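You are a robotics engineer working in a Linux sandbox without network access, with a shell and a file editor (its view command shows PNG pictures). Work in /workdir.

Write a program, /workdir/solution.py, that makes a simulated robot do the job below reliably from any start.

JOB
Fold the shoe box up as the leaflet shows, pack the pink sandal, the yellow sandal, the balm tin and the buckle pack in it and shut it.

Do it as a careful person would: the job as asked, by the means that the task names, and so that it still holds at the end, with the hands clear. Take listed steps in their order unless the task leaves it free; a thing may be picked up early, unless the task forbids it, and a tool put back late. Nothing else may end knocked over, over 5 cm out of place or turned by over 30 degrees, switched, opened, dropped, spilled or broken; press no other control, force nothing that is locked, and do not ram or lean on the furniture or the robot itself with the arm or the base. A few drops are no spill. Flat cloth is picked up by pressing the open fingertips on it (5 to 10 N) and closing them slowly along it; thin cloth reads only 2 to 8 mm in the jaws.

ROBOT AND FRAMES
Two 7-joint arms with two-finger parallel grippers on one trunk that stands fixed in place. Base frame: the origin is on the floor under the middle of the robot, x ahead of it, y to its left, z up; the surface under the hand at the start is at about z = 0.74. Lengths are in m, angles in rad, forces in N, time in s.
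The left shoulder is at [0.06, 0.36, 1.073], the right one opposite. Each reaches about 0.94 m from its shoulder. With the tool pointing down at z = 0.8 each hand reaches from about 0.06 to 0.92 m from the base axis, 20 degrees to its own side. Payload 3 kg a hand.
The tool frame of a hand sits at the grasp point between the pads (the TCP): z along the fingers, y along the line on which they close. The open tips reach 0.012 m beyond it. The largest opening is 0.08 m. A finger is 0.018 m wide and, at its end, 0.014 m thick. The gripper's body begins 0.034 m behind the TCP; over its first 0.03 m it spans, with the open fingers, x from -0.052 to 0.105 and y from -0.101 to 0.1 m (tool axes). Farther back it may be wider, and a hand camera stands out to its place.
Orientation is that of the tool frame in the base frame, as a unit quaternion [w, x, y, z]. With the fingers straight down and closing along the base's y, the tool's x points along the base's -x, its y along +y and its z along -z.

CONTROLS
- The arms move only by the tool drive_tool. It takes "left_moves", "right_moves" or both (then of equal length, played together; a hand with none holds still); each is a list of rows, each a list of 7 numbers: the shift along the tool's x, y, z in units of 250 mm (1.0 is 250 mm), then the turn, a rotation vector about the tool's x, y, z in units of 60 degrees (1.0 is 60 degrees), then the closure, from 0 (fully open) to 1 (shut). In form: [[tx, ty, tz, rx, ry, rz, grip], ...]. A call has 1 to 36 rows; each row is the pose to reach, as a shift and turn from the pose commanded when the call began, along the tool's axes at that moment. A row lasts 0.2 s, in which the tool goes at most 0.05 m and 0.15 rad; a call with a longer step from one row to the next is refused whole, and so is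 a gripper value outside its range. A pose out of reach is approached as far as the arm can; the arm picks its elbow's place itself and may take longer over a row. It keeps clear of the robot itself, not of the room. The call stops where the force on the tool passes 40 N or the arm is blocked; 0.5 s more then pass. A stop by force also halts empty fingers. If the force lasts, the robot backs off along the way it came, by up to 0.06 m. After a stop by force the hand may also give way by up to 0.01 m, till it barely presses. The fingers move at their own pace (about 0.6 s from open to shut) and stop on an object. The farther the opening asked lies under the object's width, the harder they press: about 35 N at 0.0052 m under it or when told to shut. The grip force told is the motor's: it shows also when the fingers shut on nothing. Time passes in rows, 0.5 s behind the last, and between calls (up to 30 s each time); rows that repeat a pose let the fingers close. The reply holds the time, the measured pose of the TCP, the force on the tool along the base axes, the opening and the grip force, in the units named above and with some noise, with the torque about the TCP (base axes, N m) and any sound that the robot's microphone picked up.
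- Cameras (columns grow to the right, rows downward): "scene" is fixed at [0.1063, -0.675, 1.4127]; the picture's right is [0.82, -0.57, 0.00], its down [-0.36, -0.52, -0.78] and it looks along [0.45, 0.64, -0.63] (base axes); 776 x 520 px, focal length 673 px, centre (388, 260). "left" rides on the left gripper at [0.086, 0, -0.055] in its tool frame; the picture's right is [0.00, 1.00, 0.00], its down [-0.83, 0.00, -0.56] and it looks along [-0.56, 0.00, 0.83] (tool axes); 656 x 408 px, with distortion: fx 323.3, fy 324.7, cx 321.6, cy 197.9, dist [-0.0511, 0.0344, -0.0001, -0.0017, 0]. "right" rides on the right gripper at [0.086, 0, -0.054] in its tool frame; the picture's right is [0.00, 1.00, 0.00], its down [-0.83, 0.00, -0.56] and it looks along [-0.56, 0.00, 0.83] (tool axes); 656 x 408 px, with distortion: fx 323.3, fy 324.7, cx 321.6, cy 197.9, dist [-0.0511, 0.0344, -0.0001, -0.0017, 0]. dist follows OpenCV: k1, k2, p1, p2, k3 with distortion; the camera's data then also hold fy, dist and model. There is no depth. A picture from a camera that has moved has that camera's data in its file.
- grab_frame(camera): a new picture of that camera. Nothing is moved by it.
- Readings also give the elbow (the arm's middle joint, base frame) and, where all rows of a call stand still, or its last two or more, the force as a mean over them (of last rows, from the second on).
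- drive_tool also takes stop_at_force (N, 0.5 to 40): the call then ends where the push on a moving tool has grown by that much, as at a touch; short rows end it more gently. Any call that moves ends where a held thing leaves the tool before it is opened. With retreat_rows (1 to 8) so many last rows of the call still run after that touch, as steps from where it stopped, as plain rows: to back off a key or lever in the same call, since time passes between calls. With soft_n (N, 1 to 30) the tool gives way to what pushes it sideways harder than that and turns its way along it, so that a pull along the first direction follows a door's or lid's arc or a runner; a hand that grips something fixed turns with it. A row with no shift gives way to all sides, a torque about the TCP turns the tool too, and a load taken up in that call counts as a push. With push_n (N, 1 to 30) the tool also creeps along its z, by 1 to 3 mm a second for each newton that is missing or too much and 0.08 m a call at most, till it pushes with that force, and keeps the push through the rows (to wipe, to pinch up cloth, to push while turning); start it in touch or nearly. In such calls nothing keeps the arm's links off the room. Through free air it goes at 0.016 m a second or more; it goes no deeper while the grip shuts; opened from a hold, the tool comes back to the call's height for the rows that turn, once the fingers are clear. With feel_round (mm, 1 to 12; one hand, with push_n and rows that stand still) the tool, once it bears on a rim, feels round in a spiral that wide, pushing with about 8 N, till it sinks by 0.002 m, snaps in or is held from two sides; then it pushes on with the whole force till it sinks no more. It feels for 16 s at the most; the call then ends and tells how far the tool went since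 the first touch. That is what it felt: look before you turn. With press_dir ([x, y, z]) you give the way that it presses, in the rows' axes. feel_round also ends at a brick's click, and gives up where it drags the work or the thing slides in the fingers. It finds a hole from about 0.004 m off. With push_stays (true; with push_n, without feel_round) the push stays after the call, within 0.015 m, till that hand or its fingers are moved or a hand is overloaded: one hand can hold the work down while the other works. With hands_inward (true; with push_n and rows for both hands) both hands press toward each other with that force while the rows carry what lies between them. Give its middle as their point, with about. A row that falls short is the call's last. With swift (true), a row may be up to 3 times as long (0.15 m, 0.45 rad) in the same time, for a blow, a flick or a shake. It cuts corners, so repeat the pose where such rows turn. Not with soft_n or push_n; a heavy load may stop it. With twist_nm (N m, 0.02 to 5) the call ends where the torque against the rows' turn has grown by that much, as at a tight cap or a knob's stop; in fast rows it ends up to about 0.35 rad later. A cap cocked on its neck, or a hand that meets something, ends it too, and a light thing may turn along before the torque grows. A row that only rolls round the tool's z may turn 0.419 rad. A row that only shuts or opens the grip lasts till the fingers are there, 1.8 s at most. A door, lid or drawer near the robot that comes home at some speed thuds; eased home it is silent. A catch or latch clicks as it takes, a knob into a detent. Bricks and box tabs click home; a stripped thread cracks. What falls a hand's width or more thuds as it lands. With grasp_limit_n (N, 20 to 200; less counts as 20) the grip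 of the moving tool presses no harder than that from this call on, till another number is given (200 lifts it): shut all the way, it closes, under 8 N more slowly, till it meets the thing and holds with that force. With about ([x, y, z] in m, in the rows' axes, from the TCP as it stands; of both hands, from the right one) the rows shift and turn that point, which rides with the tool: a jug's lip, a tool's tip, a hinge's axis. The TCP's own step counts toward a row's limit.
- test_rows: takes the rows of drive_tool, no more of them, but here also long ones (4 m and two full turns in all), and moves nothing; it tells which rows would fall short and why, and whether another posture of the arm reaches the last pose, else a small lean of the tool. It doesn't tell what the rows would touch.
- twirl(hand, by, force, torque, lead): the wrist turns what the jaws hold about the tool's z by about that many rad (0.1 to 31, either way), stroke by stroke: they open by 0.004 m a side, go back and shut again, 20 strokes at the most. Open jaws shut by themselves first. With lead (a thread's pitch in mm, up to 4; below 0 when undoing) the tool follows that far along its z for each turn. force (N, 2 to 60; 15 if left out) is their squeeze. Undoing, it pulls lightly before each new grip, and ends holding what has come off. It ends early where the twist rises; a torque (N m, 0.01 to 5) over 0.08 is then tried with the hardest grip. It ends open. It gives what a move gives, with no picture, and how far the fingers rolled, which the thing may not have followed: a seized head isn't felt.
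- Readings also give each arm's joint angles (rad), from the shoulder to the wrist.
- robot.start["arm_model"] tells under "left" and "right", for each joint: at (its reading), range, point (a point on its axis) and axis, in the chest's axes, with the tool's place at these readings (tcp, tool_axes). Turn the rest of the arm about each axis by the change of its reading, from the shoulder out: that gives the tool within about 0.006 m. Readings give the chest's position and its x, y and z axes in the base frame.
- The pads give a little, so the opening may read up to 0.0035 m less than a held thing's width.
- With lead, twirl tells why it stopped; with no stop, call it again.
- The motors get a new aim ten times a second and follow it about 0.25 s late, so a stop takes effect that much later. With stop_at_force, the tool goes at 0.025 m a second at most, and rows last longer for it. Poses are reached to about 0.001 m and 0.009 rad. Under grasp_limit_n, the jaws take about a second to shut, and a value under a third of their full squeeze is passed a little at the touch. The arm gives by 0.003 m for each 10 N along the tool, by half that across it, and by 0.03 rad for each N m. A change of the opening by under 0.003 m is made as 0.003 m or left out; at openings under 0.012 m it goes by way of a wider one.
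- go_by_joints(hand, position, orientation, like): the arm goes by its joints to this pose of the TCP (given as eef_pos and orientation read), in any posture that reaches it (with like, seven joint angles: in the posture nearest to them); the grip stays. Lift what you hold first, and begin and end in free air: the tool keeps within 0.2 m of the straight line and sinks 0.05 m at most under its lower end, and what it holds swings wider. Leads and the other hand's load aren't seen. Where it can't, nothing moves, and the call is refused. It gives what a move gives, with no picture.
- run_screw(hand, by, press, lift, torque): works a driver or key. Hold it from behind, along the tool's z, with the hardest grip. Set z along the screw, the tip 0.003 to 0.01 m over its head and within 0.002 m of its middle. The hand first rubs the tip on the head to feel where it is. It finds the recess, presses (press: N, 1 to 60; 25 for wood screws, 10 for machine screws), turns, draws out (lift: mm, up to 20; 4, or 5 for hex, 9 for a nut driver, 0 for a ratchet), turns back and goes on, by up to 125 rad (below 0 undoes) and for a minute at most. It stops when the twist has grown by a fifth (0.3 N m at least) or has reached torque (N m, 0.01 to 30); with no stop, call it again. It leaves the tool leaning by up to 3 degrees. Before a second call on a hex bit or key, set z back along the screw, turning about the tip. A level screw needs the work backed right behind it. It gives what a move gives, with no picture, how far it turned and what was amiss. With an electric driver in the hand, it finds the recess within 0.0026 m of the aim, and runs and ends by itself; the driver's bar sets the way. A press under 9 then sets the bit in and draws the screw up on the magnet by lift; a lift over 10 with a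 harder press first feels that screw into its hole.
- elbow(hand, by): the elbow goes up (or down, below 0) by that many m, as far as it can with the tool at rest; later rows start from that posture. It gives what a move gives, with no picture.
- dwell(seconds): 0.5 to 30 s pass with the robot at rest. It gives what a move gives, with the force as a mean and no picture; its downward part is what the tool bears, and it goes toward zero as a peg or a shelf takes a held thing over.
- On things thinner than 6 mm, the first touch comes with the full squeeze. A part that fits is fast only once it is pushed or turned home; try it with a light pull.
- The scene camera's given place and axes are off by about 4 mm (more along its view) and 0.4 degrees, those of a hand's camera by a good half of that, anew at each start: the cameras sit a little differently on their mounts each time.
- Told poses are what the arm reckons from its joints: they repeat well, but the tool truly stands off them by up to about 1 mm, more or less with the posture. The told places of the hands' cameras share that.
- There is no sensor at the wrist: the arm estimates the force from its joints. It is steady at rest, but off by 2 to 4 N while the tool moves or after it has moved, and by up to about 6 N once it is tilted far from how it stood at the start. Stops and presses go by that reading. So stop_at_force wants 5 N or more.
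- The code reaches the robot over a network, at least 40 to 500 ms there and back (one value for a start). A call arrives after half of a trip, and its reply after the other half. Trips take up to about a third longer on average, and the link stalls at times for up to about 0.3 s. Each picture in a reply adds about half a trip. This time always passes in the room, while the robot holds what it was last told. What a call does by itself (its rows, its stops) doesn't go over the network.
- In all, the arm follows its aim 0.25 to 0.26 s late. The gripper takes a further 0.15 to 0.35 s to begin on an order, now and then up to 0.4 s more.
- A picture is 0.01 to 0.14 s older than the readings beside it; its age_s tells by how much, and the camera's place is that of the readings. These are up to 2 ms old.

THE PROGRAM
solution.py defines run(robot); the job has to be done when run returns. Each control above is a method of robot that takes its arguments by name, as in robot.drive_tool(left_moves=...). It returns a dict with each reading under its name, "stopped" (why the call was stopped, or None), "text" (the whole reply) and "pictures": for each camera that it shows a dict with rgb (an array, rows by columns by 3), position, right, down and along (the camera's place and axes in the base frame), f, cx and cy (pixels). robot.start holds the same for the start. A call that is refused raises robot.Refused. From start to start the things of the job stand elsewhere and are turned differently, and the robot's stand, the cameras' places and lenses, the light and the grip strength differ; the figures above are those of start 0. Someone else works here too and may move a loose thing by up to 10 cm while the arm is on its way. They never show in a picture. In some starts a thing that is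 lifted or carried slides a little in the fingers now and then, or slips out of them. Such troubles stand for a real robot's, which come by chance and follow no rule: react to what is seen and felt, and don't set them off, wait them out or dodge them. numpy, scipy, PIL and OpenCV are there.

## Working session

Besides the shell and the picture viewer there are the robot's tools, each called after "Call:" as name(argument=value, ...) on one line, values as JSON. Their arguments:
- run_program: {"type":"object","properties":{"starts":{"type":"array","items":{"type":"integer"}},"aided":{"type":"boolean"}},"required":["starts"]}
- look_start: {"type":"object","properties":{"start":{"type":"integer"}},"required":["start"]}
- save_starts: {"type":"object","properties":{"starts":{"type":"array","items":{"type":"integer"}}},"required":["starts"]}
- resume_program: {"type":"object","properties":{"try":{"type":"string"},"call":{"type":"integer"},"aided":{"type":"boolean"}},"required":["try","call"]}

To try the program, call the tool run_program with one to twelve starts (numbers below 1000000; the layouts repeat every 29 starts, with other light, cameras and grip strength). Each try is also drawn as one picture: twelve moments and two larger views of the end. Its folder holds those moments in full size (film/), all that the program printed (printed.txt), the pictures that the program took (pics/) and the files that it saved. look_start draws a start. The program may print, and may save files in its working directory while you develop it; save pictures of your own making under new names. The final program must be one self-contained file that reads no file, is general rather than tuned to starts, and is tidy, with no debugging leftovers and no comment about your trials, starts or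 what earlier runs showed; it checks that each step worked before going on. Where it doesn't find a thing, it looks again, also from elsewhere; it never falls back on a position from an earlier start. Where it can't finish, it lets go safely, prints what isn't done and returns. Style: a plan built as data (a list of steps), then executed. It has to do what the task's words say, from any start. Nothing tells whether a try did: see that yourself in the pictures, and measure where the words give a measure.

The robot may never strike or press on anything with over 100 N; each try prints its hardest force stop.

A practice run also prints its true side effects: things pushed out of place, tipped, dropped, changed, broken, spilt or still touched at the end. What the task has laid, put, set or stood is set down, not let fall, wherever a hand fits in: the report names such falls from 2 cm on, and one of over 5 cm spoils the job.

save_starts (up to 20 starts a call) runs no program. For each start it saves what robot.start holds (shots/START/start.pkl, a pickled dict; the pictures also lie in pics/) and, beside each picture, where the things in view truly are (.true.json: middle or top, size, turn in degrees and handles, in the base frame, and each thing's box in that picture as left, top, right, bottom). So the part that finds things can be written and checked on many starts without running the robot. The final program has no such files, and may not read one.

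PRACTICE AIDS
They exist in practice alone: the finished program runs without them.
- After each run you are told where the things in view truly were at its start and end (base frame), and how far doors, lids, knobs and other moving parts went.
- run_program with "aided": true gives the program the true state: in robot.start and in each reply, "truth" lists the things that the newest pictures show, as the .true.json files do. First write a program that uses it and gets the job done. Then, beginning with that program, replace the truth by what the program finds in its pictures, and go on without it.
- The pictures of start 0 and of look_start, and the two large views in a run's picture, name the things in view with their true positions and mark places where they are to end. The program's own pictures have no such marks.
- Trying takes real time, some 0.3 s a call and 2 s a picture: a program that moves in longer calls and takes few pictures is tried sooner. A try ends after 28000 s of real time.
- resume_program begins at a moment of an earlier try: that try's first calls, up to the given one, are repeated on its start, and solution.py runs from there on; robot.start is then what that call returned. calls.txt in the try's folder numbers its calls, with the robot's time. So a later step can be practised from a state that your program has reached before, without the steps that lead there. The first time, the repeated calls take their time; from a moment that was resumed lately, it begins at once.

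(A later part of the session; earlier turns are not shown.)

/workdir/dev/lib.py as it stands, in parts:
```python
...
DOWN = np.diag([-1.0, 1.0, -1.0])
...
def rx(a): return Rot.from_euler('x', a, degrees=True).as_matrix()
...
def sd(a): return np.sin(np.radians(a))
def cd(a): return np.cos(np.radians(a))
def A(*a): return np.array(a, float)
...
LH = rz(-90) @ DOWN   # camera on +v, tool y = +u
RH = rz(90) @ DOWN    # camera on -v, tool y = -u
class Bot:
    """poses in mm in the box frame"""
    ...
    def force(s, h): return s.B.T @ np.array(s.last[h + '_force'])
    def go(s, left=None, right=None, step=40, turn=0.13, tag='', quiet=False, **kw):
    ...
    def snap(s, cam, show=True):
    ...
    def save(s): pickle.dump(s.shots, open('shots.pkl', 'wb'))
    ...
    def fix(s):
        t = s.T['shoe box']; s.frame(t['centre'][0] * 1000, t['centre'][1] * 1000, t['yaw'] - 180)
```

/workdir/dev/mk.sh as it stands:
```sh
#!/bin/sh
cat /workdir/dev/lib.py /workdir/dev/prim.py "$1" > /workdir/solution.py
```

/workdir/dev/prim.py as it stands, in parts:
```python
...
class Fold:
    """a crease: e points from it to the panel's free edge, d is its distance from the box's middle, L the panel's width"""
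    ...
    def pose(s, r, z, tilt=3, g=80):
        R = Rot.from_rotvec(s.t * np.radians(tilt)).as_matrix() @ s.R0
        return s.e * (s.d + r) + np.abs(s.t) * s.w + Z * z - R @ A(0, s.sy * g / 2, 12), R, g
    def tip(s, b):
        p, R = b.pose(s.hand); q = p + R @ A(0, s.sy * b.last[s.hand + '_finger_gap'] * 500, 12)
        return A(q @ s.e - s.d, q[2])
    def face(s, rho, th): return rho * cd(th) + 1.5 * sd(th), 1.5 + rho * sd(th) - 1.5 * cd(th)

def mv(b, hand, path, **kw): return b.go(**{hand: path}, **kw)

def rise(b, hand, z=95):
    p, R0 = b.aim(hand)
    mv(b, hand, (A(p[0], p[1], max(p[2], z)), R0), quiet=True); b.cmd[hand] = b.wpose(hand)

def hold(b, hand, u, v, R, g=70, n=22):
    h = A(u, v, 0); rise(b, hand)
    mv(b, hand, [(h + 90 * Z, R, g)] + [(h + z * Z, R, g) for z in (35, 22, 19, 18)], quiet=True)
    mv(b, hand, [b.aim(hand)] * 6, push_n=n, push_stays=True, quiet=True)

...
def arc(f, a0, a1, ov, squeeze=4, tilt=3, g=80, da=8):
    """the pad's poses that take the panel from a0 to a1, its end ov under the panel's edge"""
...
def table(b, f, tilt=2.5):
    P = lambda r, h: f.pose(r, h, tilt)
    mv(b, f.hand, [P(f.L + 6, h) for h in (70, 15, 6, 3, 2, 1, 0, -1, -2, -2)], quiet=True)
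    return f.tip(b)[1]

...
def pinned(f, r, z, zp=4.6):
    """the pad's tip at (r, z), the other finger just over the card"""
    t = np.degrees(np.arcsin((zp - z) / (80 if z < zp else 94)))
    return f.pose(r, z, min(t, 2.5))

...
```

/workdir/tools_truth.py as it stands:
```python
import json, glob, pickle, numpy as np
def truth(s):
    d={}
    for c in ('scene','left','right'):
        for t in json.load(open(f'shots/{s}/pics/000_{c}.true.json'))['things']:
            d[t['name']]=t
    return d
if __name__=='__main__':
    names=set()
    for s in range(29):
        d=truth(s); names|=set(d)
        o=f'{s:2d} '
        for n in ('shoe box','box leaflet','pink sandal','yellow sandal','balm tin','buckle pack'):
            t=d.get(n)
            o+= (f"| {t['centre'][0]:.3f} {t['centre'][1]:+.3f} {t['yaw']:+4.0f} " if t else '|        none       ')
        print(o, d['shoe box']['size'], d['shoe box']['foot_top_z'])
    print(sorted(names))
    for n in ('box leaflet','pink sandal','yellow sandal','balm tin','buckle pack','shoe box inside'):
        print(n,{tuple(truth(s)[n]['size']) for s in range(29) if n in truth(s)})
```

```bash
cd /workdir; cat dev/prim.py; cat dev/e11.py dev/e12.py dev/roll2.py dev/e16.py
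```

```text
Z = A(0, 0, 1)
class Fold:
    """a crease: e points from it to the panel's free edge, d is its distance from the box's middle, L the panel's width"""
    def __init__(s, hand, R0, e, d, w, L):
        s.hand, s.R0, s.e, s.d, s.w, s.L = hand, R0, A(*e, 0), d, w, L
        s.t = np.cross(Z, s.e); s.sy = np.sign(s.e @ R0[:, 1])
    def pose(s, r, z, tilt=3, g=80):
        R = Rot.from_rotvec(s.t * np.radians(tilt)).as_matrix() @ s.R0
        return s.e * (s.d + r) + np.abs(s.t) * s.w + Z * z - R @ A(0, s.sy * g / 2, 12), R, g
    def tip(s, b):
        p, R = b.pose(s.hand); q = p + R @ A(0, s.sy * b.last[s.hand + '_finger_gap'] * 500, 12)
        return A(q @ s.e - s.d, q[2])
    def face(s, rho, th): return rho * cd(th) + 1.5 * sd(th), 1.5 + rho * sd(th) - 1.5 * cd(th)

def mv(b, hand, path, **kw): return b.go(**{hand: path}, **kw)

def rise(b, hand, z=95):
    p, R0 = b.aim(hand)
    mv(b, hand, (A(p[0], p[1], max(p[2], z)), R0), quiet=True); b.cmd[hand] = b.wpose(hand)

def hold(b, hand, u, v, R, g=70, n=22):
    h = A(u, v, 0); rise(b, hand)
    mv(b, hand, [(h + 90 * Z, R, g)] + [(h + z * Z, R, g) for z in (35, 22, 19, 18)], quiet=True)
    mv(b, hand, [b.aim(hand)] * 6, push_n=n, push_stays=True, quiet=True)

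def lift(b, f, n=14, to=24, z=-.5, d=7, more=2):
    P = f.pose; L = f.L
    mv(b, f.hand, [P(L + 5, h) for h in (70, 15, 6, 3, 1.5)] + [P(L + 3, z + 1)] + [P(L + r, z) for r in np.arange(2, -d - .1, -1)], quiet=True)
    t = ' '
    for i in range(5):
        F = b.force(f.hand); t += f' d{d:.0f} {f.tip(b).round(1)} F{F @ f.e:.0f},{F[2]:.0f}'
        if F @ f.e > n - 1 or i == 4: break
        d += np.clip((n - F @ f.e) / 1.2, 1.5, 4)
        mv(b, f.hand, [P(L - d, z)], step=1, quiet=True)
    mv(b, f.hand, [P(L * cd(a) - d - more * min(1, a / 8), 1 + L * sd(a)) for a in np.array([.2, .45, .75, 1]) * to], quiet=True)
    print(t, 'lifted', f.tip(b).round(1), b.force(f.hand).round(1))
    mv(b, f.hand, [P(L * cd(to) - d / 2, 1 + L * sd(to)), P(L + 7, 3 + L * sd(to))], quiet=True)
    b.snap(f.hand)

def arc(f, a0, a1, ov, squeeze=4, tilt=3, g=80, da=8):
    """the pad's poses that take the panel from a0 to a1, its end ov under the panel's edge"""
    out = []
    lean = tilt
    for a in np.linspace(a0, a1, int(abs(a1 - a0) / da) + 2):
        tilt = lean(a) if callable(lean) else lean
        if a < 90 - tilt:
            r, z = f.face(f.L, a)
            out.append(f.pose(r - ov * sd(tilt) - squeeze * np.clip((60 - a) / 40, 0, 1), z - ov, tilt, g))
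        else: out.append(f.pose(*f.face(f.L - ov, a), tilt, g))
    return out

def ear(b, hand, R0, su, sv, rho, to, wait, side=90, a0=0):
    """su, sv: the corner"""
    zt = 24; uh = 106.5 + (zt + 8) / np.tan(np.radians(side))
    def P(a, back=0):
        r = rho if a <= 90 else rho - 14
        du = -r * sd(a) + (1.5 + back) * cd(a) - (0 if a <= 90 else 14); dv = r * cd(a) + (1.5 + back) * sd(a) + 9
        return A(su * (uh + du - 40), sv * (78.5 + dv), zt + 12), R0, 80
    s = P(a0, 12)
    mv(b, hand, [(s[0] + 60 * Z, R0, 80), s] + [P(a) for a in np.linspace(a0, to, 15)], quiet=True)
    b.r.dwell(seconds=wait)
    b.snap(hand); e = [P(a) for a in np.linspace(to, 50, 6)]
    mv(b, hand, e + [(e[-1][0] + 60 * Z, R0, 80)], quiet=True)

def roll_pose(phi, g, u=0, rho=32):
    """the left hand's pose with its inner finger on the inner wall, that being bent over by phi"""
    T2 = A(81.5 - 6.8 * sd(phi / 2), 50.5 + 6.8 * cd(phi / 2))
    r = rho + (14 if phi <= 90 else 0)
    v, z = T2 + r * A(-sd(phi), cd(phi)) + 1.5 * A(cd(phi), sd(phi))
    return A(u, v + (14 if phi <= 90 else 0) + g / 2, z + 12), DOWN, g


def table(b, f, tilt=2.5):
    P = lambda r, h: f.pose(r, h, tilt)
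    mv(b, f.hand, [P(f.L + 6, h) for h in (70, 15, 6, 3, 2, 1, 0, -1, -2, -2)], quiet=True)
    return f.tip(b)[1]

def lift2(b, f, to=24, d=10, more=2, tilt=2.5, rest=4):
    L = f.L; z0 = table(b, f)
    P = lambda r, h: f.pose(r, h + z0, tilt)
    mv(b, f.hand, [P(L + 6, 2), P(L + 4, 1)] + [P(L + r, .5 - 2.5 * np.clip(-r / d * 1.3, 0, 1)) for r in np.arange(3, -d - .1, -1)], quiet=True)
    t = f'  z0 {z0:.1f} d{d} {(f.tip(b) - [L, z0]).round(1)} F{b.force(f.hand) @ f.e:.0f}'
    n = int(L * sd(to) / 8) + 1
    mv(b, f.hand, [P(L * cd(a) - d - more * min(1, a / 8), L * sd(a)) for a in np.r_[.4, 1:n + .1] / n * to], quiet=True)
    print(t, 'lifted', f.tip(b).round(1), f'F{b.force(f.hand) @ f.e:.0f}')
    mv(b, f.hand, [P(L * cd(a) - d * .8, L * sd(a)) for a in np.linspace(to, rest, 5)[1:]] + [P(L - d / 3, L * sd(rest)), P(L + 7, L * sd(rest))], quiet=True)
    b.snap(f.hand)
    return z0

def pinned(f, r, z, zp=4.6):
    """the pad's tip at (r, z), the other finger just over the card"""
    t = np.degrees(np.arcsin((zp - z) / (80 if z < zp else 94)))
    return f.pose(r, z, min(t, 2.5))

def stroke1(b, f, to=26, d=9, more=2, rest=8, pin=True):
    L = f.L; z0 = table(b, f)
    P = (lambda r, h: pinned(f, r, h + z0, 4 + z0)) if pin else (lambda r, h: f.pose(r, h + z0, 2.5))
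    mv(b, f.hand, [f.pose(L + r, z0 - .8 - 1.2 * np.clip(-r / d * 1.3, 0, 1), 2.5) for r in np.r_[5, 3:-d - .1:-1]], quiet=True)
    t = f'  z0 {z0:.1f} d{d} {(f.tip(b) - [L, z0]).round(1)} F{b.force(f.hand) @ f.e:.0f}'
    n = int(L * sd(to) / 6) + 1
    mv(b, f.hand, [P(L * cd(a) - d - more * min(1, a / 8), L * sd(a)) for a in np.r_[.4, 1:n + .1] / n * to], quiet=True)
    print(t, 'lifted', f.tip(b).round(1), f'F{b.force(f.hand) @ f.e:.0f}'); b.snap(f.hand)
    mv(b, f.hand, [P(L * cd(a) - d * .8, L * sd(a)) for a in np.linspace(to, rest, 5)[1:]] + [P(L - d / 3, L * sd(rest)), P(L + 7, L * sd(rest))], quiet=True)
    b.snap(f.hand)
    return z0

def stroke2(b, f, z0, to=160, ov=6, squeeze=6, wait=10):
    L = f.L; path = [f.pose(L + r, z0 + z, 2.5) for r, z in ((6, 2), (4, .5), (2, 0), (0, 0), (-2, 0), (-4, 0))]
    def at(a):
        if a <= 100:
            r, z = f.face(L, a); o = ov + 3 * np.clip((a - 50) / 30, 0, 1)
            z = max(z - o, z0); t = np.degrees(np.arcsin((4 + z0 - z) / 94))
            return pinned(f, r - o * sd(t) - squeeze * np.clip((65 - a) / 35, 0, 1), z, 4 + z0)
        return pinned(f, *f.face(L - ov - 3, a), 4 + z0)
    path += [at(a) for a in np.arange(10, 101, 6)] + [at(a) for a in np.linspace(108, to, 8)]
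    mv(b, f.hand, path, tag='over'); b.r.dwell(seconds=wait); b.snap(f.hand)
    mv(b, f.hand, [f.pose(*f.face(L - ov - 3, a), -5) for a in np.linspace(to - 15, 75, 6)] + [f.pose(20, 70)], quiet=True); b.snap(f.hand)
def run(robot):
    b = Bot(robot); b.here()
    b.go(left=(A(60, 200, 200), LH, 80), right=(A(0, -200, 200), RH, 70), quiet=True)
    hold(b, 'right', 0, -46, rx(14) @ RH)
    b.snap('left', False)
    for s in (-1, 1):
        b.fix(); f = Fold('left', LH, (s, 0), 106.5, 52, 49.7)
        lift(b, f); b.fix()
        mv(b, 'left', [f.pose(57, 8), f.pose(55, 3), f.pose(52, 1.5), f.pose(48, 1.2)] + arc(f, 9, 60, 7, squeeze=6), quiet=True)
        mv(b, 'left', [f.pose(45, 36), f.pose(50, 70)], quiet=True); b.snap('left', False)
    hold(b, 'right', 0, -195, rx(8) @ RH); b.snap('left')
    for s in (1, -1):
        b.fix(); f = Fold('left', LH, (s, 0), 106.5, 0, 49.7)
        mv(b, 'left', [f.pose(52, 70), f.pose(52, 11)] + arc(f, 24, 166, 11, squeeze=0), tag='over')
        b.r.dwell(seconds=10); b.snap('left')
        mv(b, 'left', arc(f, 166, 75, 11, squeeze=0, da=15) + [f.pose(20, 70)], quiet=True)
        b.snap('left')
    b.fix()
    for su in (-1, 1): ear(b, 'left', LH, su, 1, 48, 150, 8)
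    b.snap('left')
    rise(b, 'right'); b.go(left=(A(0, 170, 100), LH), right=(A(0, -195, 100), RH, 80), quiet=True)
    hold(b, 'left', 0, 165, rx(-8) @ LH); b.snap('right', False); b.fix()
    for su in (-1, 1): ear(b, 'right', RH, su, -1, 44, 150, 8)
    rise(b, 'left'); b.go(left=(A(0, 220, 120), LH), right=(A(0, -120, 120), RH, 0), quiet=True)
    hold(b, 'right', 35, -25, ry(-9) @ rx(10) @ RH, g=0); b.go(left=(A(0, 170, 110), DOWN), quiet=True); b.snap('left'); b.fix()
    f = Fold('left', DOWN, (0, 1), 81.5, 15, 105)
    lift(b, f, n=9, to=32, d=4, more=0); b.fix()
    mv(b, 'left', [f.pose(112, 30), f.pose(112, 8), f.pose(110, 3), f.pose(107, 1.5), f.pose(105, 1.2), f.pose(103, 1.2)] + arc(f, 5, 88, 8, squeeze=3, tilt=lambda a: np.clip(a * .5 - 2, 3, 33), da=3.5), tag='raise')
    mv(b, 'left', [f.pose(40, 85, 33), f.pose(75, 65, 25), f.pose(100, 65, 20), f.pose(110, 120, 3, 38)], quiet=True)
    hold(b, 'right', 0, -195, rx(8) @ RH); b.snap('left'); b.fix()
    g = 40
    def up(a):
        r, z = f.face(105, a)
        return A(0, 81.5 + r + 14 + g / 2, z - 12 + 12), DOWN, g
    s = up(30)
    mv(b, 'left', [(s[0] + A(0, 5, 50), DOWN, g), (s[0] + A(0, 5, 0), DOWN, g)] + [up(a) for a in np.arange(30, 91, 5)], tag='up'); b.snap('left')
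    for phis in ((10, 20, 30, 40, 50), (60, 70, 80, 90), (100, 110)):
        mv(b, 'left', [roll_pose(p, g) for p in phis], step=5, tag=f'{phis[-1]}'); b.snap('left')
    b.save()
def run(robot):
    b = Bot(robot); b.snap('left', False); b.fix()
    f = Fold('left', DOWN, (0, 1), 81.5, 0, 103.5)
    z0 = lift2(b, f, to=15, d=7, more=1, rest=3); b.fix()
    mv(b, 'left', [f.pose(r, z0 + z) for r, z in ((110, 3), (108, 1), (106, .3), (104, 0), (102, 0), (100, 0))] + arc(f, 5, 88, 8, squeeze=4, tilt=lambda a: np.clip(a * .5 - 2, 3, 33), da=3.5), tag='raise')
    mv(b, 'left', [f.pose(40, 85, 33), f.pose(75, 65, 25), f.pose(100, 65, 20), f.pose(110, 120, 3, 38)], quiet=True)
    hold(b, 'right', 0, -195, rx(8) @ RH); b.snap('left'); b.fix()
    g = 40
    def up(a):
        r, z = f.face(103.5, a)
        return A(0, 81.5 + r + 14 + g / 2, z - 12 + 12), DOWN, g
    s = up(30)
    mv(b, 'left', [(s[0] + A(0, 5, 50), DOWN, g), (s[0] + A(0, 5, 0), DOWN, g)] + [up(a) for a in np.arange(30, 91, 5)], tag='up'); b.snap('left')
    for phis in ((10, 20, 30, 40, 50), (60, 70, 80, 90), (100, 110), (120, 130)):
        mv(b, 'left', [roll_pose(p, g) for p in phis], step=5, tag=f'{phis[-1]}'); b.snap('left'); b.snap('scene', False)
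    b.save()
def run(robot):
    b = Bot(robot); b.snap('left', False); b.fix(); b.g['left'] = 40
    for v, z, g in ((65, 20, 40), (73, 20, 24), (76, 20, 0)):
        mv(b, 'left', [(A(0, v, z), DOWN, g)] * 2, step=4, tag=f'{g}'); b.snap('left')
    for t in (4, 8, 12, 16, 8, 0):
        R = rx(-t) @ DOWN; gap = b.last['left_finger_gap'] * 1000
        mv(b, 'left', [(A(0, 83, 8) - R @ A(0, gap / 2, 12), R, 0)] * 2, step=4, tag=f't{t}'); b.snap('left')
    mv(b, 'left', [(A(0, 78, 20), DOWN, 0), (A(0, 78, 20), DOWN, 30)], tag='open'); b.snap('left')
    mv(b, 'left', [(A(0, 78, 130), DOWN, 30)], tag='up'); b.snap('left')
    b.save()
def run(robot):
    b = Bot(robot); b.snap('left', False); b.fix()
    rise(b, 'right'); b.go(left=(A(0, 200, 200), LH, 80), right=(A(0, -220, 120), RH, 80), quiet=True)
    for s, tilt, P in ((-1, 1, 30), (1, 0, 30)):
        b.snap('right', False); b.fix()
        f = Fold('right', RH, (s, 0), 102, -220, 42)
        mv(b, 'right', [f.pose(43.5, h, tilt) for h in (70, 15, 7, 4, 3, 2)], quiet=True)
        mv(b, 'right', [b.aim('right')] * 10, push_n=P, tag='press'); print(f.tip(b))
        p, R = b.aim('right')
        mv(b, 'right', [(p, R, 0)] * 8, push_n=P, grasp_limit_n=20, tag='shut'); print(f.tip(b), b.last['right_gripper_force']); b.snap('right')
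        gap = b.last['right_finger_gap'] * 1000
        if gap > 60:
            for dt in (3, 4, 4, 4):
                p, R = b.aim('right'); c = p + R @ A(0, -f.sy * (gap / 2 + 10), 12); Q = Rot.from_rotvec(-f.t * np.radians(dt)).as_matrix()
                mv(b, 'right', [(c + Q @ (p - c), Q @ R, 0)] * 2, push_n=P, tag='turn'); print(f.tip(b)); b.snap('right')
        mv(b, 'right', [b.aim('right') + (80,)] * 2, quiet=True); rise(b, 'right')
    b.save()
```

View /workdir/start0/pics/000_scene.png

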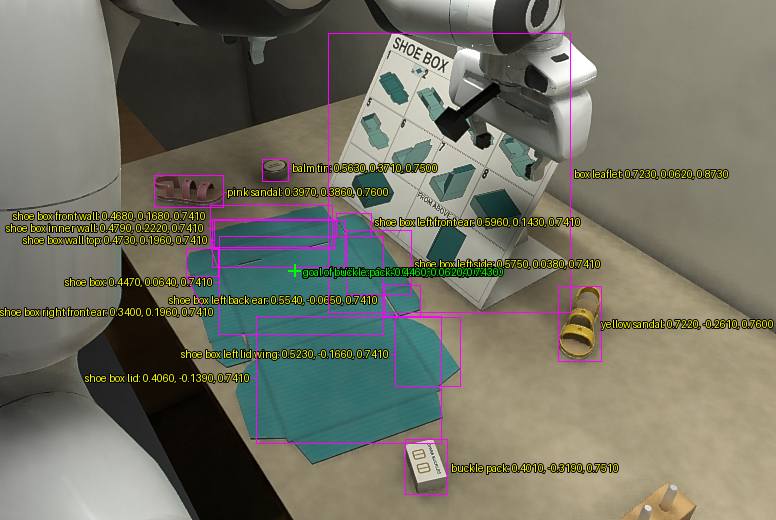

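```bash
cd /workdir; cat dev/e15.py; cat dev/vis.py; cat runs/046_start16/printed.txt | cut -c1-220; python3 tools_truth.py | cut -c1-200
```

```text
def run(robot):
    b = Bot(robot); b.snap('left', False); b.fix()
    rise(b, 'right'); b.go(left=(A(0, 60, 150), LH, 80), right=(A(0, -295, 120), RH, 70), quiet=True)
    for s in (-1, 1):
        hold(b, 'right', 0, -297, rx(14) @ RH); b.go(left=(A(s * 100, -190, 110), LH), quiet=True); b.snap('left', False); b.fix()
        f = Fold('left', LH, (s, 0), 102, -197, 42)
        z0 = stroke1(b, f); b.fix()
        stroke2(b, f, z0)
    rise(b, 'right'); b.go(left=(A(0, 78, 120), DOWN, 40), right=(A(0, -300, 130), DOWN, 80), quiet=True)
    b.snap('right', False); b.fix()
    b.go(left=[(A(0, 78, 100), DOWN, 40), (A(0, 78, 30), DOWN, 40), (A(0, 78, 30), DOWN, 0)], tag='grasp')
    b.snap('right', False); b.fix()
    f = Fold('right', DOWN, (0, -1), 283.7, 0, 41.3)
    z0 = stroke1(b, f, d=15); b.fix()
    stroke2(b, f, z0, squeeze=10)
    b.snap('scene')
    b.save()
import pickle, cv2, numpy as np, glob, sys
def project(p,P):
    d=P-p['position']; z=d@p['along']; x=d@p['right']/z; y=d@p['down']/z
    if 'dist' in p:
        k1,k2,p1,p2,k3=p['dist']; r=x*x+y*y; f=1+k1*r+k2*r*r+k3*r**3
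        x,y=x*f+2*p1*x*y+p2*(r+2*x*x), y*f+p1*(r+2*y*y)+2*p2*x*y
    return p['f']*x+p['cx'], p.get('fy',p['f'])*y+p['cy']
def last(k=1): return sorted(glob.glob('/workdir/runs/*'),key=lambda d:int(d.split('/')[-1].split('_')[0]))[-k]
def bright(im,g=0.65): return (255*(im/255.)**g).astype('u1')
def grid(ims,n):
    h=max(i.shape[0] for i in ims); w=max(i.shape[1] for i in ims)
    ims=[cv2.copyMakeBorder(i,0,h-i.shape[0],0,w-i.shape[1],0) for i in ims]
    while len(ims)%n: ims.append(ims[0]*0)
    return np.vstack([np.hstack(ims[i:i+n]) for i in range(0,len(ims),n)])
if __name__=='__main__':
    # vis.py [cols] [indices...]: the pictures the last run took
    s=pickle.load(open(last()+'/shots.pkl','rb'))
    idx=[int(a) for a in sys.argv[2:]] or range(len(s))
    ims=[]
    for i in idx:
        p=s[i]; im=p['rgb'][:,:,::-1]
        if 'dist' in p: im=cv2.rotate(im,cv2.ROTATE_180)
        else: im=cv2.resize(im,(609,408),interpolation=cv2.INTER_AREA)
        im=bright(im,0.75); cv2.putText(im,str(i),(5,25),0,0.8,(0,255,255),2); ims.append(im)
    cv2.imwrite('/workdir/tmp/a.png',grid(ims,int(sys.argv[1]) if len(sys.argv)>1 else 2))
  z0 0.6 d9 [-4.6  0. ] F11 lifted [27.5 18.7] F0
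12   [right] box [ 2. -1.  2.] yaw -174.0 tilt 0 rlw=3.8 rbe=86.8 lbe=88.8 ls=90.1 iw=94.7 wt=84.4
15   [right] box [0. 0. 2.] yaw -174.0 tilt 0 rlw=22.1 rbe=86.8 lbe=88.8 rs=90.2 ls=90.1 iw=94.7
  z0 0.7 d9 [-7.4  2.4] F5 lifted [26.7 18.8] F-0
24   [right] box [0. 0. 2.] yaw -174.0 tilt 0 lbe=88.8 rbe=86.8 rlw=22.1 ls=90.1 iw=94.7
27   [right] box [ 2. -1.  2.] yaw -174.0 tilt 0 lbe=88.8 rbe=86.8 rlw=22.1 ls=90.1 iw=94.7
   ! left hand out of reach, approached as far as the arm can: row 2 (row 2: the arm would meet the other arm; short by 0.009 m and 0.0 rad)
31   [right] box [ 1. -1.  1.] yaw -174.0 tilt 0 iw=94.7 rbe=86.8 lbe=88.8 fw=89.4 wt=84.4 ls=90.1
32 over l z14.7 F[-4.1  3.1 21.3] | r [  30.5 -219.5   25.6] e[-0.5  0.5  0.6] F[ 1.1 -0.3 -0.1] g79.9
33   [right] box [ 1. -0.  1.] yaw -174.0 tilt 0 iw=94.7 rbe=86.8 lbe=88.8 fw=89.4 wt=84.4 ls=90.1
35   [right] box [ 1. -0.  1.] yaw -174.0 tilt 0 iw=94.7 rbe=86.8 lbe=88.8 fw=89.4 wt=84.4 rs=90.2 ls=90.1
   ! stopped in row 13 (left hand): the force on the tool passed its limit at 40 N (the readings are from after the stop); the commanded pose is now the measured one
36 over l z15.2 F[-1.5  0.5  0.9] | r [ -92.9 -220.5   36.7] e[0. 0. 0.] F[-0.8 -0.8  0. ] g79.9
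37   [right] box [3. 1. 2.] yaw -172.0 tilt 0 rlw=22.5 rbe=86.7 iw=94.7 lbe=88.7 fw=89.4 wt=84.4 ls=90.1
39   [right] box [3. 1. 1.] yaw -172.0 tilt 0 rlw=21.3 iw=94.7 rbe=86.7 lbe=88.7 fw=89.4 wt=84.4 rs=90.2 ls=90.1
40   [scene] box [3. 1. 1.] yaw -172.0 tilt 0 rlw=21.3 iw=94.7 rbe=86.7 lbe=88.7 fw=89.4 wt=84.4 rs=90.2 ls=90.1
 0 | 0.447 +0.064 +169 | 0.723 +0.062  -89 | 0.397 +0.386  -42 | 0.722 -0.261 -149 | 0.563 +0.371 +171 | 0.401 -0.319 -111  [0.213, 0.163, 0.003] [0.74, 0.743]
 1 | 0.512 -0.037 -174 |        none       | 0.478 +0.281  -18 | 0.479 -0.457  +86 | 0.698 +0.233 +132 | 0.725 -0.339  +82  [0.213, 0.163, 0.003] [0.74, 0.743]
 2 | 0.572 -0.012 +173 |        none       | 0.549 +0.382 -152 | 0.466 -0.420  -12 | 0.464 +0.259 -119 | 0.705 -0.372 +122  [0.213, 0.163, 0.003] [0.74, 0.743]
 3 | 0.541 +0.088 -176 |        none       | 0.404 +0.426  -39 | 0.344 -0.231 -156 | 0.553 +0.425  -90 | 0.566 -0.348  +30  [0.213, 0.163, 0.003] [0.74, 0.743]
 4 | 0.663 -0.010 +171 |        none       | 0.614 +0.337  -68 | 0.514 -0.421  +68 | 0.699 +0.229  -95 | 0.694 -0.425  +81  [0.213, 0.163, 0.003] [0.74, 0.743]
 5 | 0.437 +0.092 +151 | 0.771 -0.071  -98 | 0.351 +0.378  +91 | 0.302 -0.383  +53 | 0.429 +0.372  +76 | 0.476 -0.248  -82  [0.213, 0.163, 0.003] [0.74, 0.743]
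 6 | 0.520 +0.083 +179 |        none       | 0.551 +0.420 +135 | 0.431 -0.363 -143 | 0.694 +0.428   -2 | 0.591 -0.322  -34  [0.213, 0.163, 0.003] [0.74, 0.743]
 7 | 0.630 +0.145 -170 |        none       | 0.557 +0.462 -135 | 0.753 -0.349 -165 | 0.729 +0.418 -124 | 0.609 -0.254  +69  [0.213, 0.163, 0.003] [0.74, 0.743]
 8 | 0.530 +0.039 +179 |        none       | 0.647 +0.299  +64 |        none       | 0.419 +0.292  +74 | 0.535 -0.367 -133  [0.213, 0.163, 0.003] [0.74, 0.743]
 9 | 0.530 +0.037 -172 |        none       | 0.432 +0.278  +83 | 0.364 -0.370 -143 | 0.409 +0.412  +54 | 0.462 -0.437  -94  [0.213, 0.163, 0.003] [0.74, 0.743]
10 | 0.586 +0.103 +156 |        none       | 0.843 +0.347 -110 | 0.531 -0.304  -78 | 0.609 +0.344 +147 | 0.729 -0.200  -45  [0.213, 0.163, 0.003] [0.74, 0.743]
11 | 0.462 +0.055 +178 |        none       | 0.517 +0.427 -114 | 0.423 -0.350  -34 | 0.572 +0.310  +46 | 0.677 -0.215 -113  [0.213, 0.163, 0.003] [0.74, 0.743]
12 | 0.494 +0.050 +174 |        none       | 0.487 +0.390  -45 | 0.350 -0.331   -2 | 0.364 +0.364  -43 | 0.523 -0.348  +74  [0.213, 0.163, 0.003] [0.74, 0.743]
13 | 0.667 +0.134 +167 |        none       | 0.505 +0.386 -158 | 0.644 -0.375  -31 | 0.670 +0.388  +43 | 0.773 -0.283 +179  [0.213, 0.163, 0.003] [0.74, 0.743]
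14 | 0.501 +0.037 +156 | 0.860 -0.155  -90 | 0.548 +0.347  +67 | 0.532 -0.386 -162 | 0.840 +0.193  +14 | 0.602 -0.239  +97  [0.213, 0.163, 0.003] [0.74, 0.743]
15 | 0.431 +0.125 -149 | 0.790 +0.112  -84 | 0.334 +0.388  +12 | 0.358 -0.315 -106 | 0.576 +0.348  +38 | 0.565 -0.357  -54  [0.213, 0.163, 0.003] [0.74, 0.743]
16 | 0.522 +0.097 -175 |        none       | 0.419 +0.385 +167 | 0.414 -0.405 -136 | 0.750 +0.258 -134 | 0.554 -0.323 -135  [0.213, 0.163, 0.003] [0.74, 0.743]
17 | 0.469 +0.123 -171 | 0.755 +0.003  -85 | 0.383 +0.381  -36 | 0.474 -0.382 +139 | 0.674 +0.360 +174 | 0.422 -0.237 -165  [0.213, 0.163, 0.003] [0.74, 0.743]
18 | 0.464 +0.090 +161 | 0.786 -0.050  -97 | 0.437 +0.388 +169 | 0.514 -0.377  -60 | 0.660 +0.350 -106 | 0.394 -0.322 -146  [0.213, 0.163, 0.003] [0.74, 0.743]
19 | 0.601 +0.018 -156 |        none       | 0.548 +0.383   -4 | 0.642 -0.408 +122 | 0.532 +0.250 -144 | 0.516 -0.287  -79  [0.213, 0.163, 0.003] [0.74, 0.743]
20 | 0.455 +0.005 +148 | 0.808 -0.042  -98 | 0.447 +0.324   -2 | 0.548 -0.317 +159 | 0.717 +0.249  +19 | 0.570 -0.413  +91  [0.213, 0.163, 0.003] [0.74, 0.743]
21 | 0.343 +0.026 -176 | 0.683 -0.011 -101 | 0.406 +0.333  +70 | 0.489 -0.400  +79 | 0.612 +0.285  -44 | 0.389 -0.369   +1  [0.213, 0.163, 0.003] [0.74, 0.743]
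22 | 0.608 +0.069 -154 |        none       | 0.626 +0.397 -164 | 0.517 -0.359  -37 | 0.799 +0.295   -2 | 0.766 -0.342  -41  [0.213, 0.163, 0.003] [0.74, 0.743]
23 | 0.534 +0.152 +145 |        none       | 0.732 +0.387  +10 | 0.699 -0.351 -111 | 0.434 +0.438  -72 | 0.457 -0.274 -132  [0.213, 0.163, 0.003] [0.74, 0.743]
24 | 0.469 +0.176 +175 |        none       | 0.390 +0.435  +29 | 0.378 -0.353 -130 | 0.712 +0.419 +132 | 0.533 -0.259   -9  [0.213, 0.163, 0.003] [0.74, 0.743]
25 | 0.461 +0.002 -165 |        none       | 0.465 +0.371 +157 | 0.465 -0.405  +47 | 0.572 +0.229 +165 | 0.607 -0.365 +103  [0.213, 0.163, 0.003] [0.74, 0.743]
26 | 0.516 -0.081 +153 |        none       | 0.754 +0.349 -157 | 0.561 -0.476 -147 | 0.721 +0.181  -39 | 0.648 -0.329 -112  [0.213, 0.163, 0.003] [0.74, 0.743]
27 | 0.646 +0.015 +143 |        none       | 0.520 +0.363 +106 | 0.549 -0.391 -172 | 0.659 +0.323 -150 | 0.847 -0.217  +47  [0.213, 0.163, 0.003] [0.74, 0.743]
28 | 0.478 +0.096 +154 |        none       | 0.556 +0.397  +15 | 0.399 -0.361  -99 | 0.416 +0.346  -73 | 0.704 -0.319 +120  [0.213, 0.163, 0.003] [0.74, 0.743]
['balm tin', 'box leaflet', 'buckle pack', 'guide pin', 'pink sandal', 'shoe box', 'shoe box back wall', 'shoe box front wall', 'shoe box inner wall', 'shoe box inside', 'shoe box left back ear', 'sho
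box leaflet {(0.42, 0.193, 0.265)}
pink sandal {(0.122, 0.048, 0.039)}
yellow sandal {(0.122, 0.048, 0.039)}
balm tin {(0.048, 0.048, 0.021)}
buckle pack {(0.052, 0.034, 0.022)}
shoe box inside {(0.186, 0.126)}
```

```bash
cd /workdir; cat >> dev/prim.py <<'EOF'

def s1(b, f, to=24, d=9, n=12, more=2, rest=4, pin=False):
    L = f.L; z0 = table(b, f)
    P = (lambda r, h: pinned(f, r, h + z0, 4 + z0)) if pin else (lambda r, h: f.pose(r, h + z0, 2.5))
    mv(b, f.hand, [f.pose(L + r, z0 - .8 - 1.2 * np.clip(-r / d * 1.3, 0, 1), 2.5) for r in np.r_[5, 3:-d - .1:-1]], quiet=True)
    t = f'  z0 {z0:.1f}'
    for i in range(3):
        F = b.force(f.hand) @ f.e; t += f' d{d:.0f} {(f.tip(b) - [L, z0]).round(1)} F{F:.0f}'
        if F > n - 1 or i == 2: break
        d += np.clip((n - F) / 1.2, 1.5, 4)
        mv(b, f.hand, [f.pose(L - d, z0 - 2, 2.5)], step=1, quiet=True)
    k = int(L * sd(to) / 8) + 1
    mv(b, f.hand, [P(L * cd(a) - d - more * min(1, a / 8), L * sd(a)) for a in np.r_[.4, 1:k + .1] / k * to], quiet=True)
    print(t, 'lifted', f.tip(b).round(1), f'F{b.force(f.hand) @ f.e:.0f}')
    mv(b, f.hand, [P(L * cd(a) - d * .8, L * sd(a)) for a in np.linspace(to, rest, 5)[1:]] + [P(L - d / 3, L * sd(rest)), P(L + 7, L * sd(rest))], quiet=True)
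    b.snap(f.hand)
    return z0
EOF
cat > dev/e17.py <<'EOF'
def run(robot):
    b = Bot(robot); b.snap('left', False); b.fix()
    rise(b, 'right'); b.go(left=(A(0, 60, 150), LH, 70), right=(A(0, -290, 120), RH, 80), quiet=True)
    for s in (-1, 1):
        hold(b, 'left', 0, -152, rx(-12) @ LH); b.go(right=(A(s * 100, -250, 90), RH), quiet=True); b.snap('right', False); b.fix()
        f = Fold('right', RH, (s, 0), 102, -248, 42)
        z0 = s1(b, f); b.fix(); L = f.L
        mv(b, 'right', [f.pose(L + r, z0 + z, 2.5) for r, z in ((6, 2), (4, .5), (2, 0), (0, 0), (-2, 0), (-4, 0))] + arc(f, 12, 60, 7, squeeze=6), tag='s2')
        mv(b, 'right', [f.pose(40, 32), f.pose(48, 20)], quiet=True); b.snap('right'); b.fix()
        mv(b, 'right', [f.pose(46, 8)] + arc(f, 24, 168, 10, squeeze=0), tag='over')
        b.r.dwell(seconds=10); b.snap('right')
        mv(b, 'right', arc(f, 168, 75, 10, squeeze=0, da=15) + [f.pose(20, 70)], quiet=True); b.snap('right')
    rise(b, 'left'); b.go(left=(A(0, 78, 120), DOWN, 40), right=(A(0, -300, 130), DOWN, 80), quiet=True)
    b.snap('left', False); b.fix()
    b.go(left=[(A(0, 78, 100), DOWN, 40), (A(0, 78, 30), DOWN, 40), (A(0, 78, 30), DOWN, 0)], tag='grasp')
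    b.snap('right'); b.fix()
    b.save()
EOF
dev/mk.sh dev/e17.py
```

```text
(no output)
```

Call:
resume_program(try="045_start16", call=130, aided=true)

```text
start 16: the program ran to its end; ended at 328 s after 44 calls; force stops 0; side effects: bx box front is still touched; bx box inner is still touched; picture: runs/049_start16/film.png
truly, at the start (base frame, m): shoe box middle [0.522, 0.097, 0.741], turned -175.0 degrees; pink sandal middle [0.419, 0.385, 0.76], turned 167.0 degrees; shoe box inside top [0.522, 0.096, 0.743], turned -175.0 degrees; yellow sandal middle [0.414, -0.405, 0.76], turned -136.0 degrees; balm tin middle [0.75, 0.258, 0.75], turned -134.0 degrees; buckle pack middle [0.554, -0.323, 0.751], turned -135.0 degrees; shoe box inner wall middle [0.509, 0.258, 0.741], turned to -0.0 degrees (shut 90.0, open 0.0); shoe box wall top middle [0.511, 0.231, 0.741], turned to -0.0 degrees (shut 90.0, open 0.0); shoe box front wall middle [0.513, 0.203, 0.741], turned to -0.0 degrees (shut 90.0, open 0.0); shoe box lid flap middle [0.548, -0.206, 0.741], turned to 0.0 degrees (shut 90.0, open 0.0); shoe box right front ear middle [0.383, 0.193, 0.741], turned to -0.0 degrees (shut 90.0, open 0.0); shoe box lid middle [0.54, -0.109, 0.741], turned to 0.0 degrees (shut 90.0, open 0.0); shoe box left front ear middle [0.644, 0.215, 0.741], turned to -0.0 degrees (shut 90.0, open 0.0); shoe box left lid wing middle [0.66, -0.102, 0.741], turned to 0.0 degrees (shut 90.0, open 0.0); shoe box right side middle [0.392, 0.086, 0.741], turned to 0.0 degrees (shut 90.0, open 0.0); shoe box right lid wing middle [0.42, -0.123, 0.741], turned to 0.0 degrees (shut 90.0, open 0.0)
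truly, at the end (base frame, m): shoe box middle [0.53, 0.098, 0.742], turned -174.0 degrees; shoe box inside top [0.53, 0.097, 0.743], turned -174.0 degrees; yellow sandal middle [0.414, -0.405, 0.76], turned -136.0 degrees; balm tin middle [0.75, 0.258, 0.75], turned -134.0 degrees; buckle pack middle [0.554, -0.323, 0.751], turned -135.0 degrees; shoe box inner wall middle [0.523, 0.173, 0.767], turned to 96.0 degrees (shut 90.0, open 0.0); shoe box front wall middle [0.522, 0.18, 0.766], turned to 89.5 degrees (shut 90.0, open 0.0); shoe box wall top middle [0.522, 0.176, 0.791], turned to 84.5 degrees (shut 90.0, open 0.0); shoe box lid flap middle [0.56, -0.204, 0.742], turned to 0.0 degrees (shut 90.0, open 0.0); shoe box left side middle [0.636, 0.109, 0.766], turned to 90.1 degrees (shut 90.0, open 0.0); shoe box right side middle [0.424, 0.088, 0.766], turned to 90.2 degrees (shut 90.0, open 0.0); shoe box lid middle [0.551, -0.108, 0.741], turned to 0.0 degrees (shut 90.0, open 0.0); shoe box left lid wing middle [0.65, -0.101, 0.76], turned to 96.4 degrees (shut 90.0, open 0.0); shoe box right lid wing middle [0.453, -0.121, 0.76], turned to 100.4 degrees (shut 90.0, open 0.0); shoe box left back ear middle [0.616, 0.028, 0.766], turned to 88.7 degrees (shut 90.0, open 0.0); shoe box right back ear middle [0.459, 0.011, 0.766], turned to 86.7 degrees (shut 90.0, open 0.0)
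truly, parts that move: shoe box inner wall turns from 90 (shut) to 0 (open) degrees: -0 at the start, -0 to 96 on the way, 96 at the end; shoe box wall top turns from 90 (shut) to 0 (open) degrees: -0 at the start, -0 to 84.5 on the way, 84.5 at the end; shoe box front wall turns from 90 (shut) to 0 (open) degrees: -0 at the start, -0 to 89.5 on the way, 89.5 at the end; shoe box lid flap turns from 90 (shut) to 0 (open) degrees: 0 at the start, 0 to 0 on the way, 0 at the end; shoe box right front ear turns from 90 (shut) to 0 (open) degrees: -0 at the start, -0 to -0 on the way, -0 at the end; shoe box lid turns from 90 (shut) to 0 (open) degrees: 0 at the start, 0 to 0.1 on the way, 0 at the end; shoe box left front ear turns from 90 (shut) to 0 (open) degrees: -0 at the start, -0 to -0 on the way, -0 at the end; shoe box left lid wing turns from 90 (shut) to 0 (open) degrees: 0 at the start, 0 to 161.3 on the way, 96.4 at the end
  z0 0.6 d9 [-4.1  0.1] F17 lifted [31.9 15.4] F12
13   [right] box [ 2. -1.  2.] yaw -174.0 tilt 0 rlw=4.1 rbe=86.8 lbe=88.8 ls=90.1 iw=94.7 wt=84.4
14 s2 l z16.1 F[ 5.3  4.2 20.8] | r [ -87.1 -249.2   43.7] e[-2.5 -1.2 -0.5] F[-8.7 -0.8  3.4] g79.9
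16   [right] box [-1.  0.  2.] yaw -173.0 tilt 0 rlw=21.9 rbe=86.8 lbe=88.8 ls=90.1 iw=94.7 wt=84.4
17 over l z16.1 F[ 5.   4.2 20.7] | r [ -31.6 -248.2   23.9] e[ 0.1 -0.2  0.2] F[-3.3 -0.7  2.7] g79.9
18   [right] box [0. 0. 2.] yaw -173.0 tilt 0 rlw=167.7 rbe=86.8 lbe=88.8 ls=90.1 iw=94.7 wt=84.4
20   [right] box [0. 0. 2.] yaw -173.0 tilt 0 rlw=100.4 rbe=86.8 lbe=88.8 rs=90.2 ls=90.1 iw=94.7
  z0 0.5 d9 [-3.   0.8] F13 lifted [32.6 20.2] F11
30   [right] box [ 1. -2.  2.] yaw -174.0 tilt 0 llw=7.5 lbe=88.8 rbe=86.8 rlw=100.4 ls=90.1 iw=94.7
31 s2 l z16.0 F[-6.4  4.7 20.6] | r [  85.8 -247.9   43.3] e[ 1.1  0.1 -0.9] F[ 4.   0.3 -4.7] g79.9
33   [right] box [0. 0. 2.] yaw -174.0 tilt 0 llw=22.9 lbe=88.8 rbe=86.8 rlw=100.4 ls=90.1 iw=94.7
34 over l z16.0 F[-6.1  4.7 20.6] | r [  32.8 -247.8   26.3] e[1.1 0.2 2.6] F[-1.1 -1.2  6.3] g79.9
35   [right] box [0. 0. 2.] yaw -174.0 tilt 0 llw=161.3 lbe=88.8 rbe=86.8 rlw=100.4 ls=90.1 iw=94.7 wt=84.4
37   [right] box [0. 0. 2.] yaw -174.0 tilt 0 llw=96.4 lbe=88.8 rbe=86.8 rlw=100.4 ls=90.1 iw=94.7
41 grasp l [ 1.2 77.7 30.5] e[ 1.2 -0.3  0.5] F[-1.   1.  -2.7] g9.6 | r z129.0 F[-0.6 -2.   1.4]
42   [right] box [-0. -2.  2.] yaw -174.0 tilt 0 iw=96 fw=89.5 wt=84.5 ls=90.1 llw=96.4 rlw=100.4 lbe=88.7 rbe=86.7
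```

```bash
cd /workdir; tail -3 runs/049_start16/calls.txt | cut -c1-150; cat > dev/e18.py <<'EOF'
def run(robot):
    b = Bot(robot); b.snap('right', False); b.fix()
    f = Fold('right', DOWN, (0, -1), 283.7, 0, 41.3); L = f.L
    z0 = s1(b, f, pin=True); b.fix()
    P = lambda r, z: pinned(f, r, z, 4 + z0)
    def at(a, ov=7, squeeze=7):
        r, z = f.face(L, a); z = max(z - ov, z0); t = np.degrees(np.arcsin((4 + z0 - z) / 94))
        return P(r - ov * sd(t) - squeeze * np.clip((70 - a) / 40, 0, 1), z)
    mv(b, 'right', [f.pose(L + r, z0 + z, 2.5) for r, z in ((6, 2), (4, .5), (2, 0), (0, 0), (-2, 0), (-4, 0))] + [at(a) for a in np.arange(12, 61, 6)], tag='s2'); b.snap('right')
    mv(b, 'right', [P(35, 29), P(48, 20)], quiet=True); b.snap('right'); b.fix()
    mv(b, 'right', [f.pose(46, 8)] + arc(f, 24, 168, 10, squeeze=0), tag='over')
    b.r.dwell(seconds=10); b.snap('right')
    mv(b, 'right', arc(f, 168, 75, 10, squeeze=0, da=15) + [f.pose(20, 70)], quiet=True); b.snap('right'); b.snap('scene')
    b.save()
EOF
dev/mk.sh dev/e18.py
```

```text
172 325.5 s grab_frame
173 327.8 s drive_tool
174 327.9 s grab_frame
```

Call:
resume_program(try="049_start16", call=174, aided=true)

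```text
start 16: the program ran to its end; ended at 362 s after 16 calls; force stops 0; side effects: bx box front is still touched; bx box inner is still touched; picture: runs/050_start16/film.png
truly, at the start (base frame, m): shoe box middle [0.522, 0.097, 0.741], turned -175.0 degrees; pink sandal middle [0.419, 0.385, 0.76], turned 167.0 degrees; shoe box inside top [0.522, 0.096, 0.743], turned -175.0 degrees; yellow sandal middle [0.414, -0.405, 0.76], turned -136.0 degrees; balm tin middle [0.75, 0.258, 0.75], turned -134.0 degrees; buckle pack middle [0.554, -0.323, 0.751], turned -135.0 degrees; shoe box inner wall middle [0.509, 0.258, 0.741], turned to -0.0 degrees (shut 90.0, open 0.0); shoe box wall top middle [0.511, 0.231, 0.741], turned to -0.0 degrees (shut 90.0, open 0.0); shoe box front wall middle [0.513, 0.203, 0.741], turned to -0.0 degrees (shut 90.0, open 0.0); shoe box lid flap middle [0.548, -0.206, 0.741], turned to 0.0 degrees (shut 90.0, open 0.0); shoe box right front ear middle [0.383, 0.193, 0.741], turned to -0.0 degrees (shut 90.0, open 0.0); shoe box lid middle [0.54, -0.109, 0.741], turned to 0.0 degrees (shut 90.0, open 0.0); shoe box left front ear middle [0.644, 0.215, 0.741], turned to -0.0 degrees (shut 90.0, open 0.0); shoe box left lid wing middle [0.66, -0.102, 0.741], turned to 0.0 degrees (shut 90.0, open 0.0); shoe box right side middle [0.392, 0.086, 0.741], turned to 0.0 degrees (shut 90.0, open 0.0); shoe box right lid wing middle [0.42, -0.123, 0.741], turned to 0.0 degrees (shut 90.0, open 0.0)
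truly, at the end (base frame, m): shoe box middle [0.53, 0.098, 0.742], turned -174.0 degrees; pink sandal middle [0.419, 0.385, 0.76], turned 167.0 degrees; shoe box inside top [0.53, 0.096, 0.743], turned -174.0 degrees; yellow sandal middle [0.414, -0.405, 0.76], turned -136.0 degrees; balm tin middle [0.75, 0.258, 0.75], turned -134.0 degrees; buckle pack middle [0.554, -0.323, 0.751], turned -135.0 degrees; shoe box inner wall middle [0.522, 0.173, 0.767], turned to 95.8 degrees (shut 90.0, open 0.0); shoe box front wall middle [0.522, 0.18, 0.766], turned to 89.5 degrees (shut 90.0, open 0.0); shoe box wall top middle [0.522, 0.176, 0.791], turned to 84.8 degrees (shut 90.0, open 0.0); shoe box lid flap middle [0.558, -0.181, 0.762], turned to 97.9 degrees (shut 90.0, open 0.0); shoe box lid middle [0.551, -0.108, 0.742], turned to 0.0 degrees (shut 90.0, open 0.0); shoe box left lid wing middle [0.65, -0.101, 0.76], turned to 96.4 degrees (shut 90.0, open 0.0); shoe box right lid wing middle [0.453, -0.121, 0.76], turned to 100.4 degrees (shut 90.0, open 0.0); shoe box left side middle [0.636, 0.109, 0.766], turned to 90.1 degrees (shut 90.0, open 0.0); shoe box right side middle [0.424, 0.087, 0.766], turned to 90.1 degrees (shut 90.0, open 0.0); shoe box left back ear middle [0.616, 0.028, 0.766], turned to 88.7 degrees (shut 90.0, open 0.0)
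truly, parts that move: shoe box inner wall turns from 90 (shut) to 0 (open) degrees: -0 at the start, -0 to 96.1 on the way, 95.8 at the end; shoe box wall top turns from 90 (shut) to 0 (open) degrees: -0 at the start, -0 to 84.8 on the way, 84.8 at the end; shoe box front wall turns from 90 (shut) to 0 (open) degrees: -0 at the start, -0 to 90.5 on the way, 89.5 at the end; shoe box lid flap turns from 90 (shut) to 0 (open) degrees: 0 at the start, 0 to 163.6 on the way, 97.9 at the end; shoe box right front ear turns from 90 (shut) to 0 (open) degrees: -0 at the start, -0 to -0 on the way, -0 at the end; shoe box lid turns from 90 (shut) to 0 (open) degrees: 0 at the start, 0 to 1.2 on the way, 0 at the end; shoe box left front ear turns from 90 (shut) to 0 (open) degrees: -0 at the start, -0 to -0 on the way, -0 at the end; shoe box left lid wing turns from 90 (shut) to 0 (open) degrees: 0 at the start, 0 to 161.3 on the way, 96.4 at the end
  z0 1.0 d9 [-4.1  0.2] F14 lifted [32.5 17.4] F16
6   [right] box [0. 0. 2.] yaw -174.0 tilt 0 iw=95.8 fw=89.6 lf=3 wt=84.7 llw=96.4 rlw=100.4 ls=90.1 lbe=88.7 rbe=86.7
7 s2 l z30.6 F[-0.4  8.8 -0.2] | r [   0.3 -267.8   31.4] e[ 0.3 -3.8  0.7] F[-1.7 -9.7  0.7] g79.9
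8   [right] box [0. 4. 2.] yaw -174.0 tilt 0 iw=95.9 fw=90.5 wt=84.6 lf=44.7 llw=96.4 rlw=100.4 ls=90.1 lbe=88.7
10   [right] box [0. 0. 2.] yaw -174.0 tilt 0 iw=95.8 fw=89.7 wt=84.7 lf=18.2 llw=96.4 rlw=100.4 ls=90.1 lbe=88.7 rbe=86.7
11 over l z30.5 F[-0.8  3.3  0.6] | r [  -0.  -213.6   26.5] e[-0.   0.5  2.9] F[ 1.7 -1.4  7.1] g79.9
12   [right] box [0. 1. 2.] yaw -174.0 tilt 0 iw=95.8 fw=89.5 wt=84.8 lf=163.6 llw=96.4 rlw=100.4 ls=90.1 lbe=88.7
14   [right] box [0. 0. 2.] yaw -174.0 tilt 0 iw=95.8 fw=89.6 wt=84.8 lf=97.9 llw=96.4 rlw=100.4 ls=90.1 lbe=88.7 rbe=86.7
15   [scene] box [0. 0. 2.] yaw -174.0 tilt 0 iw=95.8 fw=89.5 wt=84.8 lf=97.9 llw=96.4 rlw=100.4 ls=90.1 rs=90.1 lbe=88.7
```

```bash
cd /workdir; python3 dev/vis.py 2 5 6
```

```text
(no output)
```

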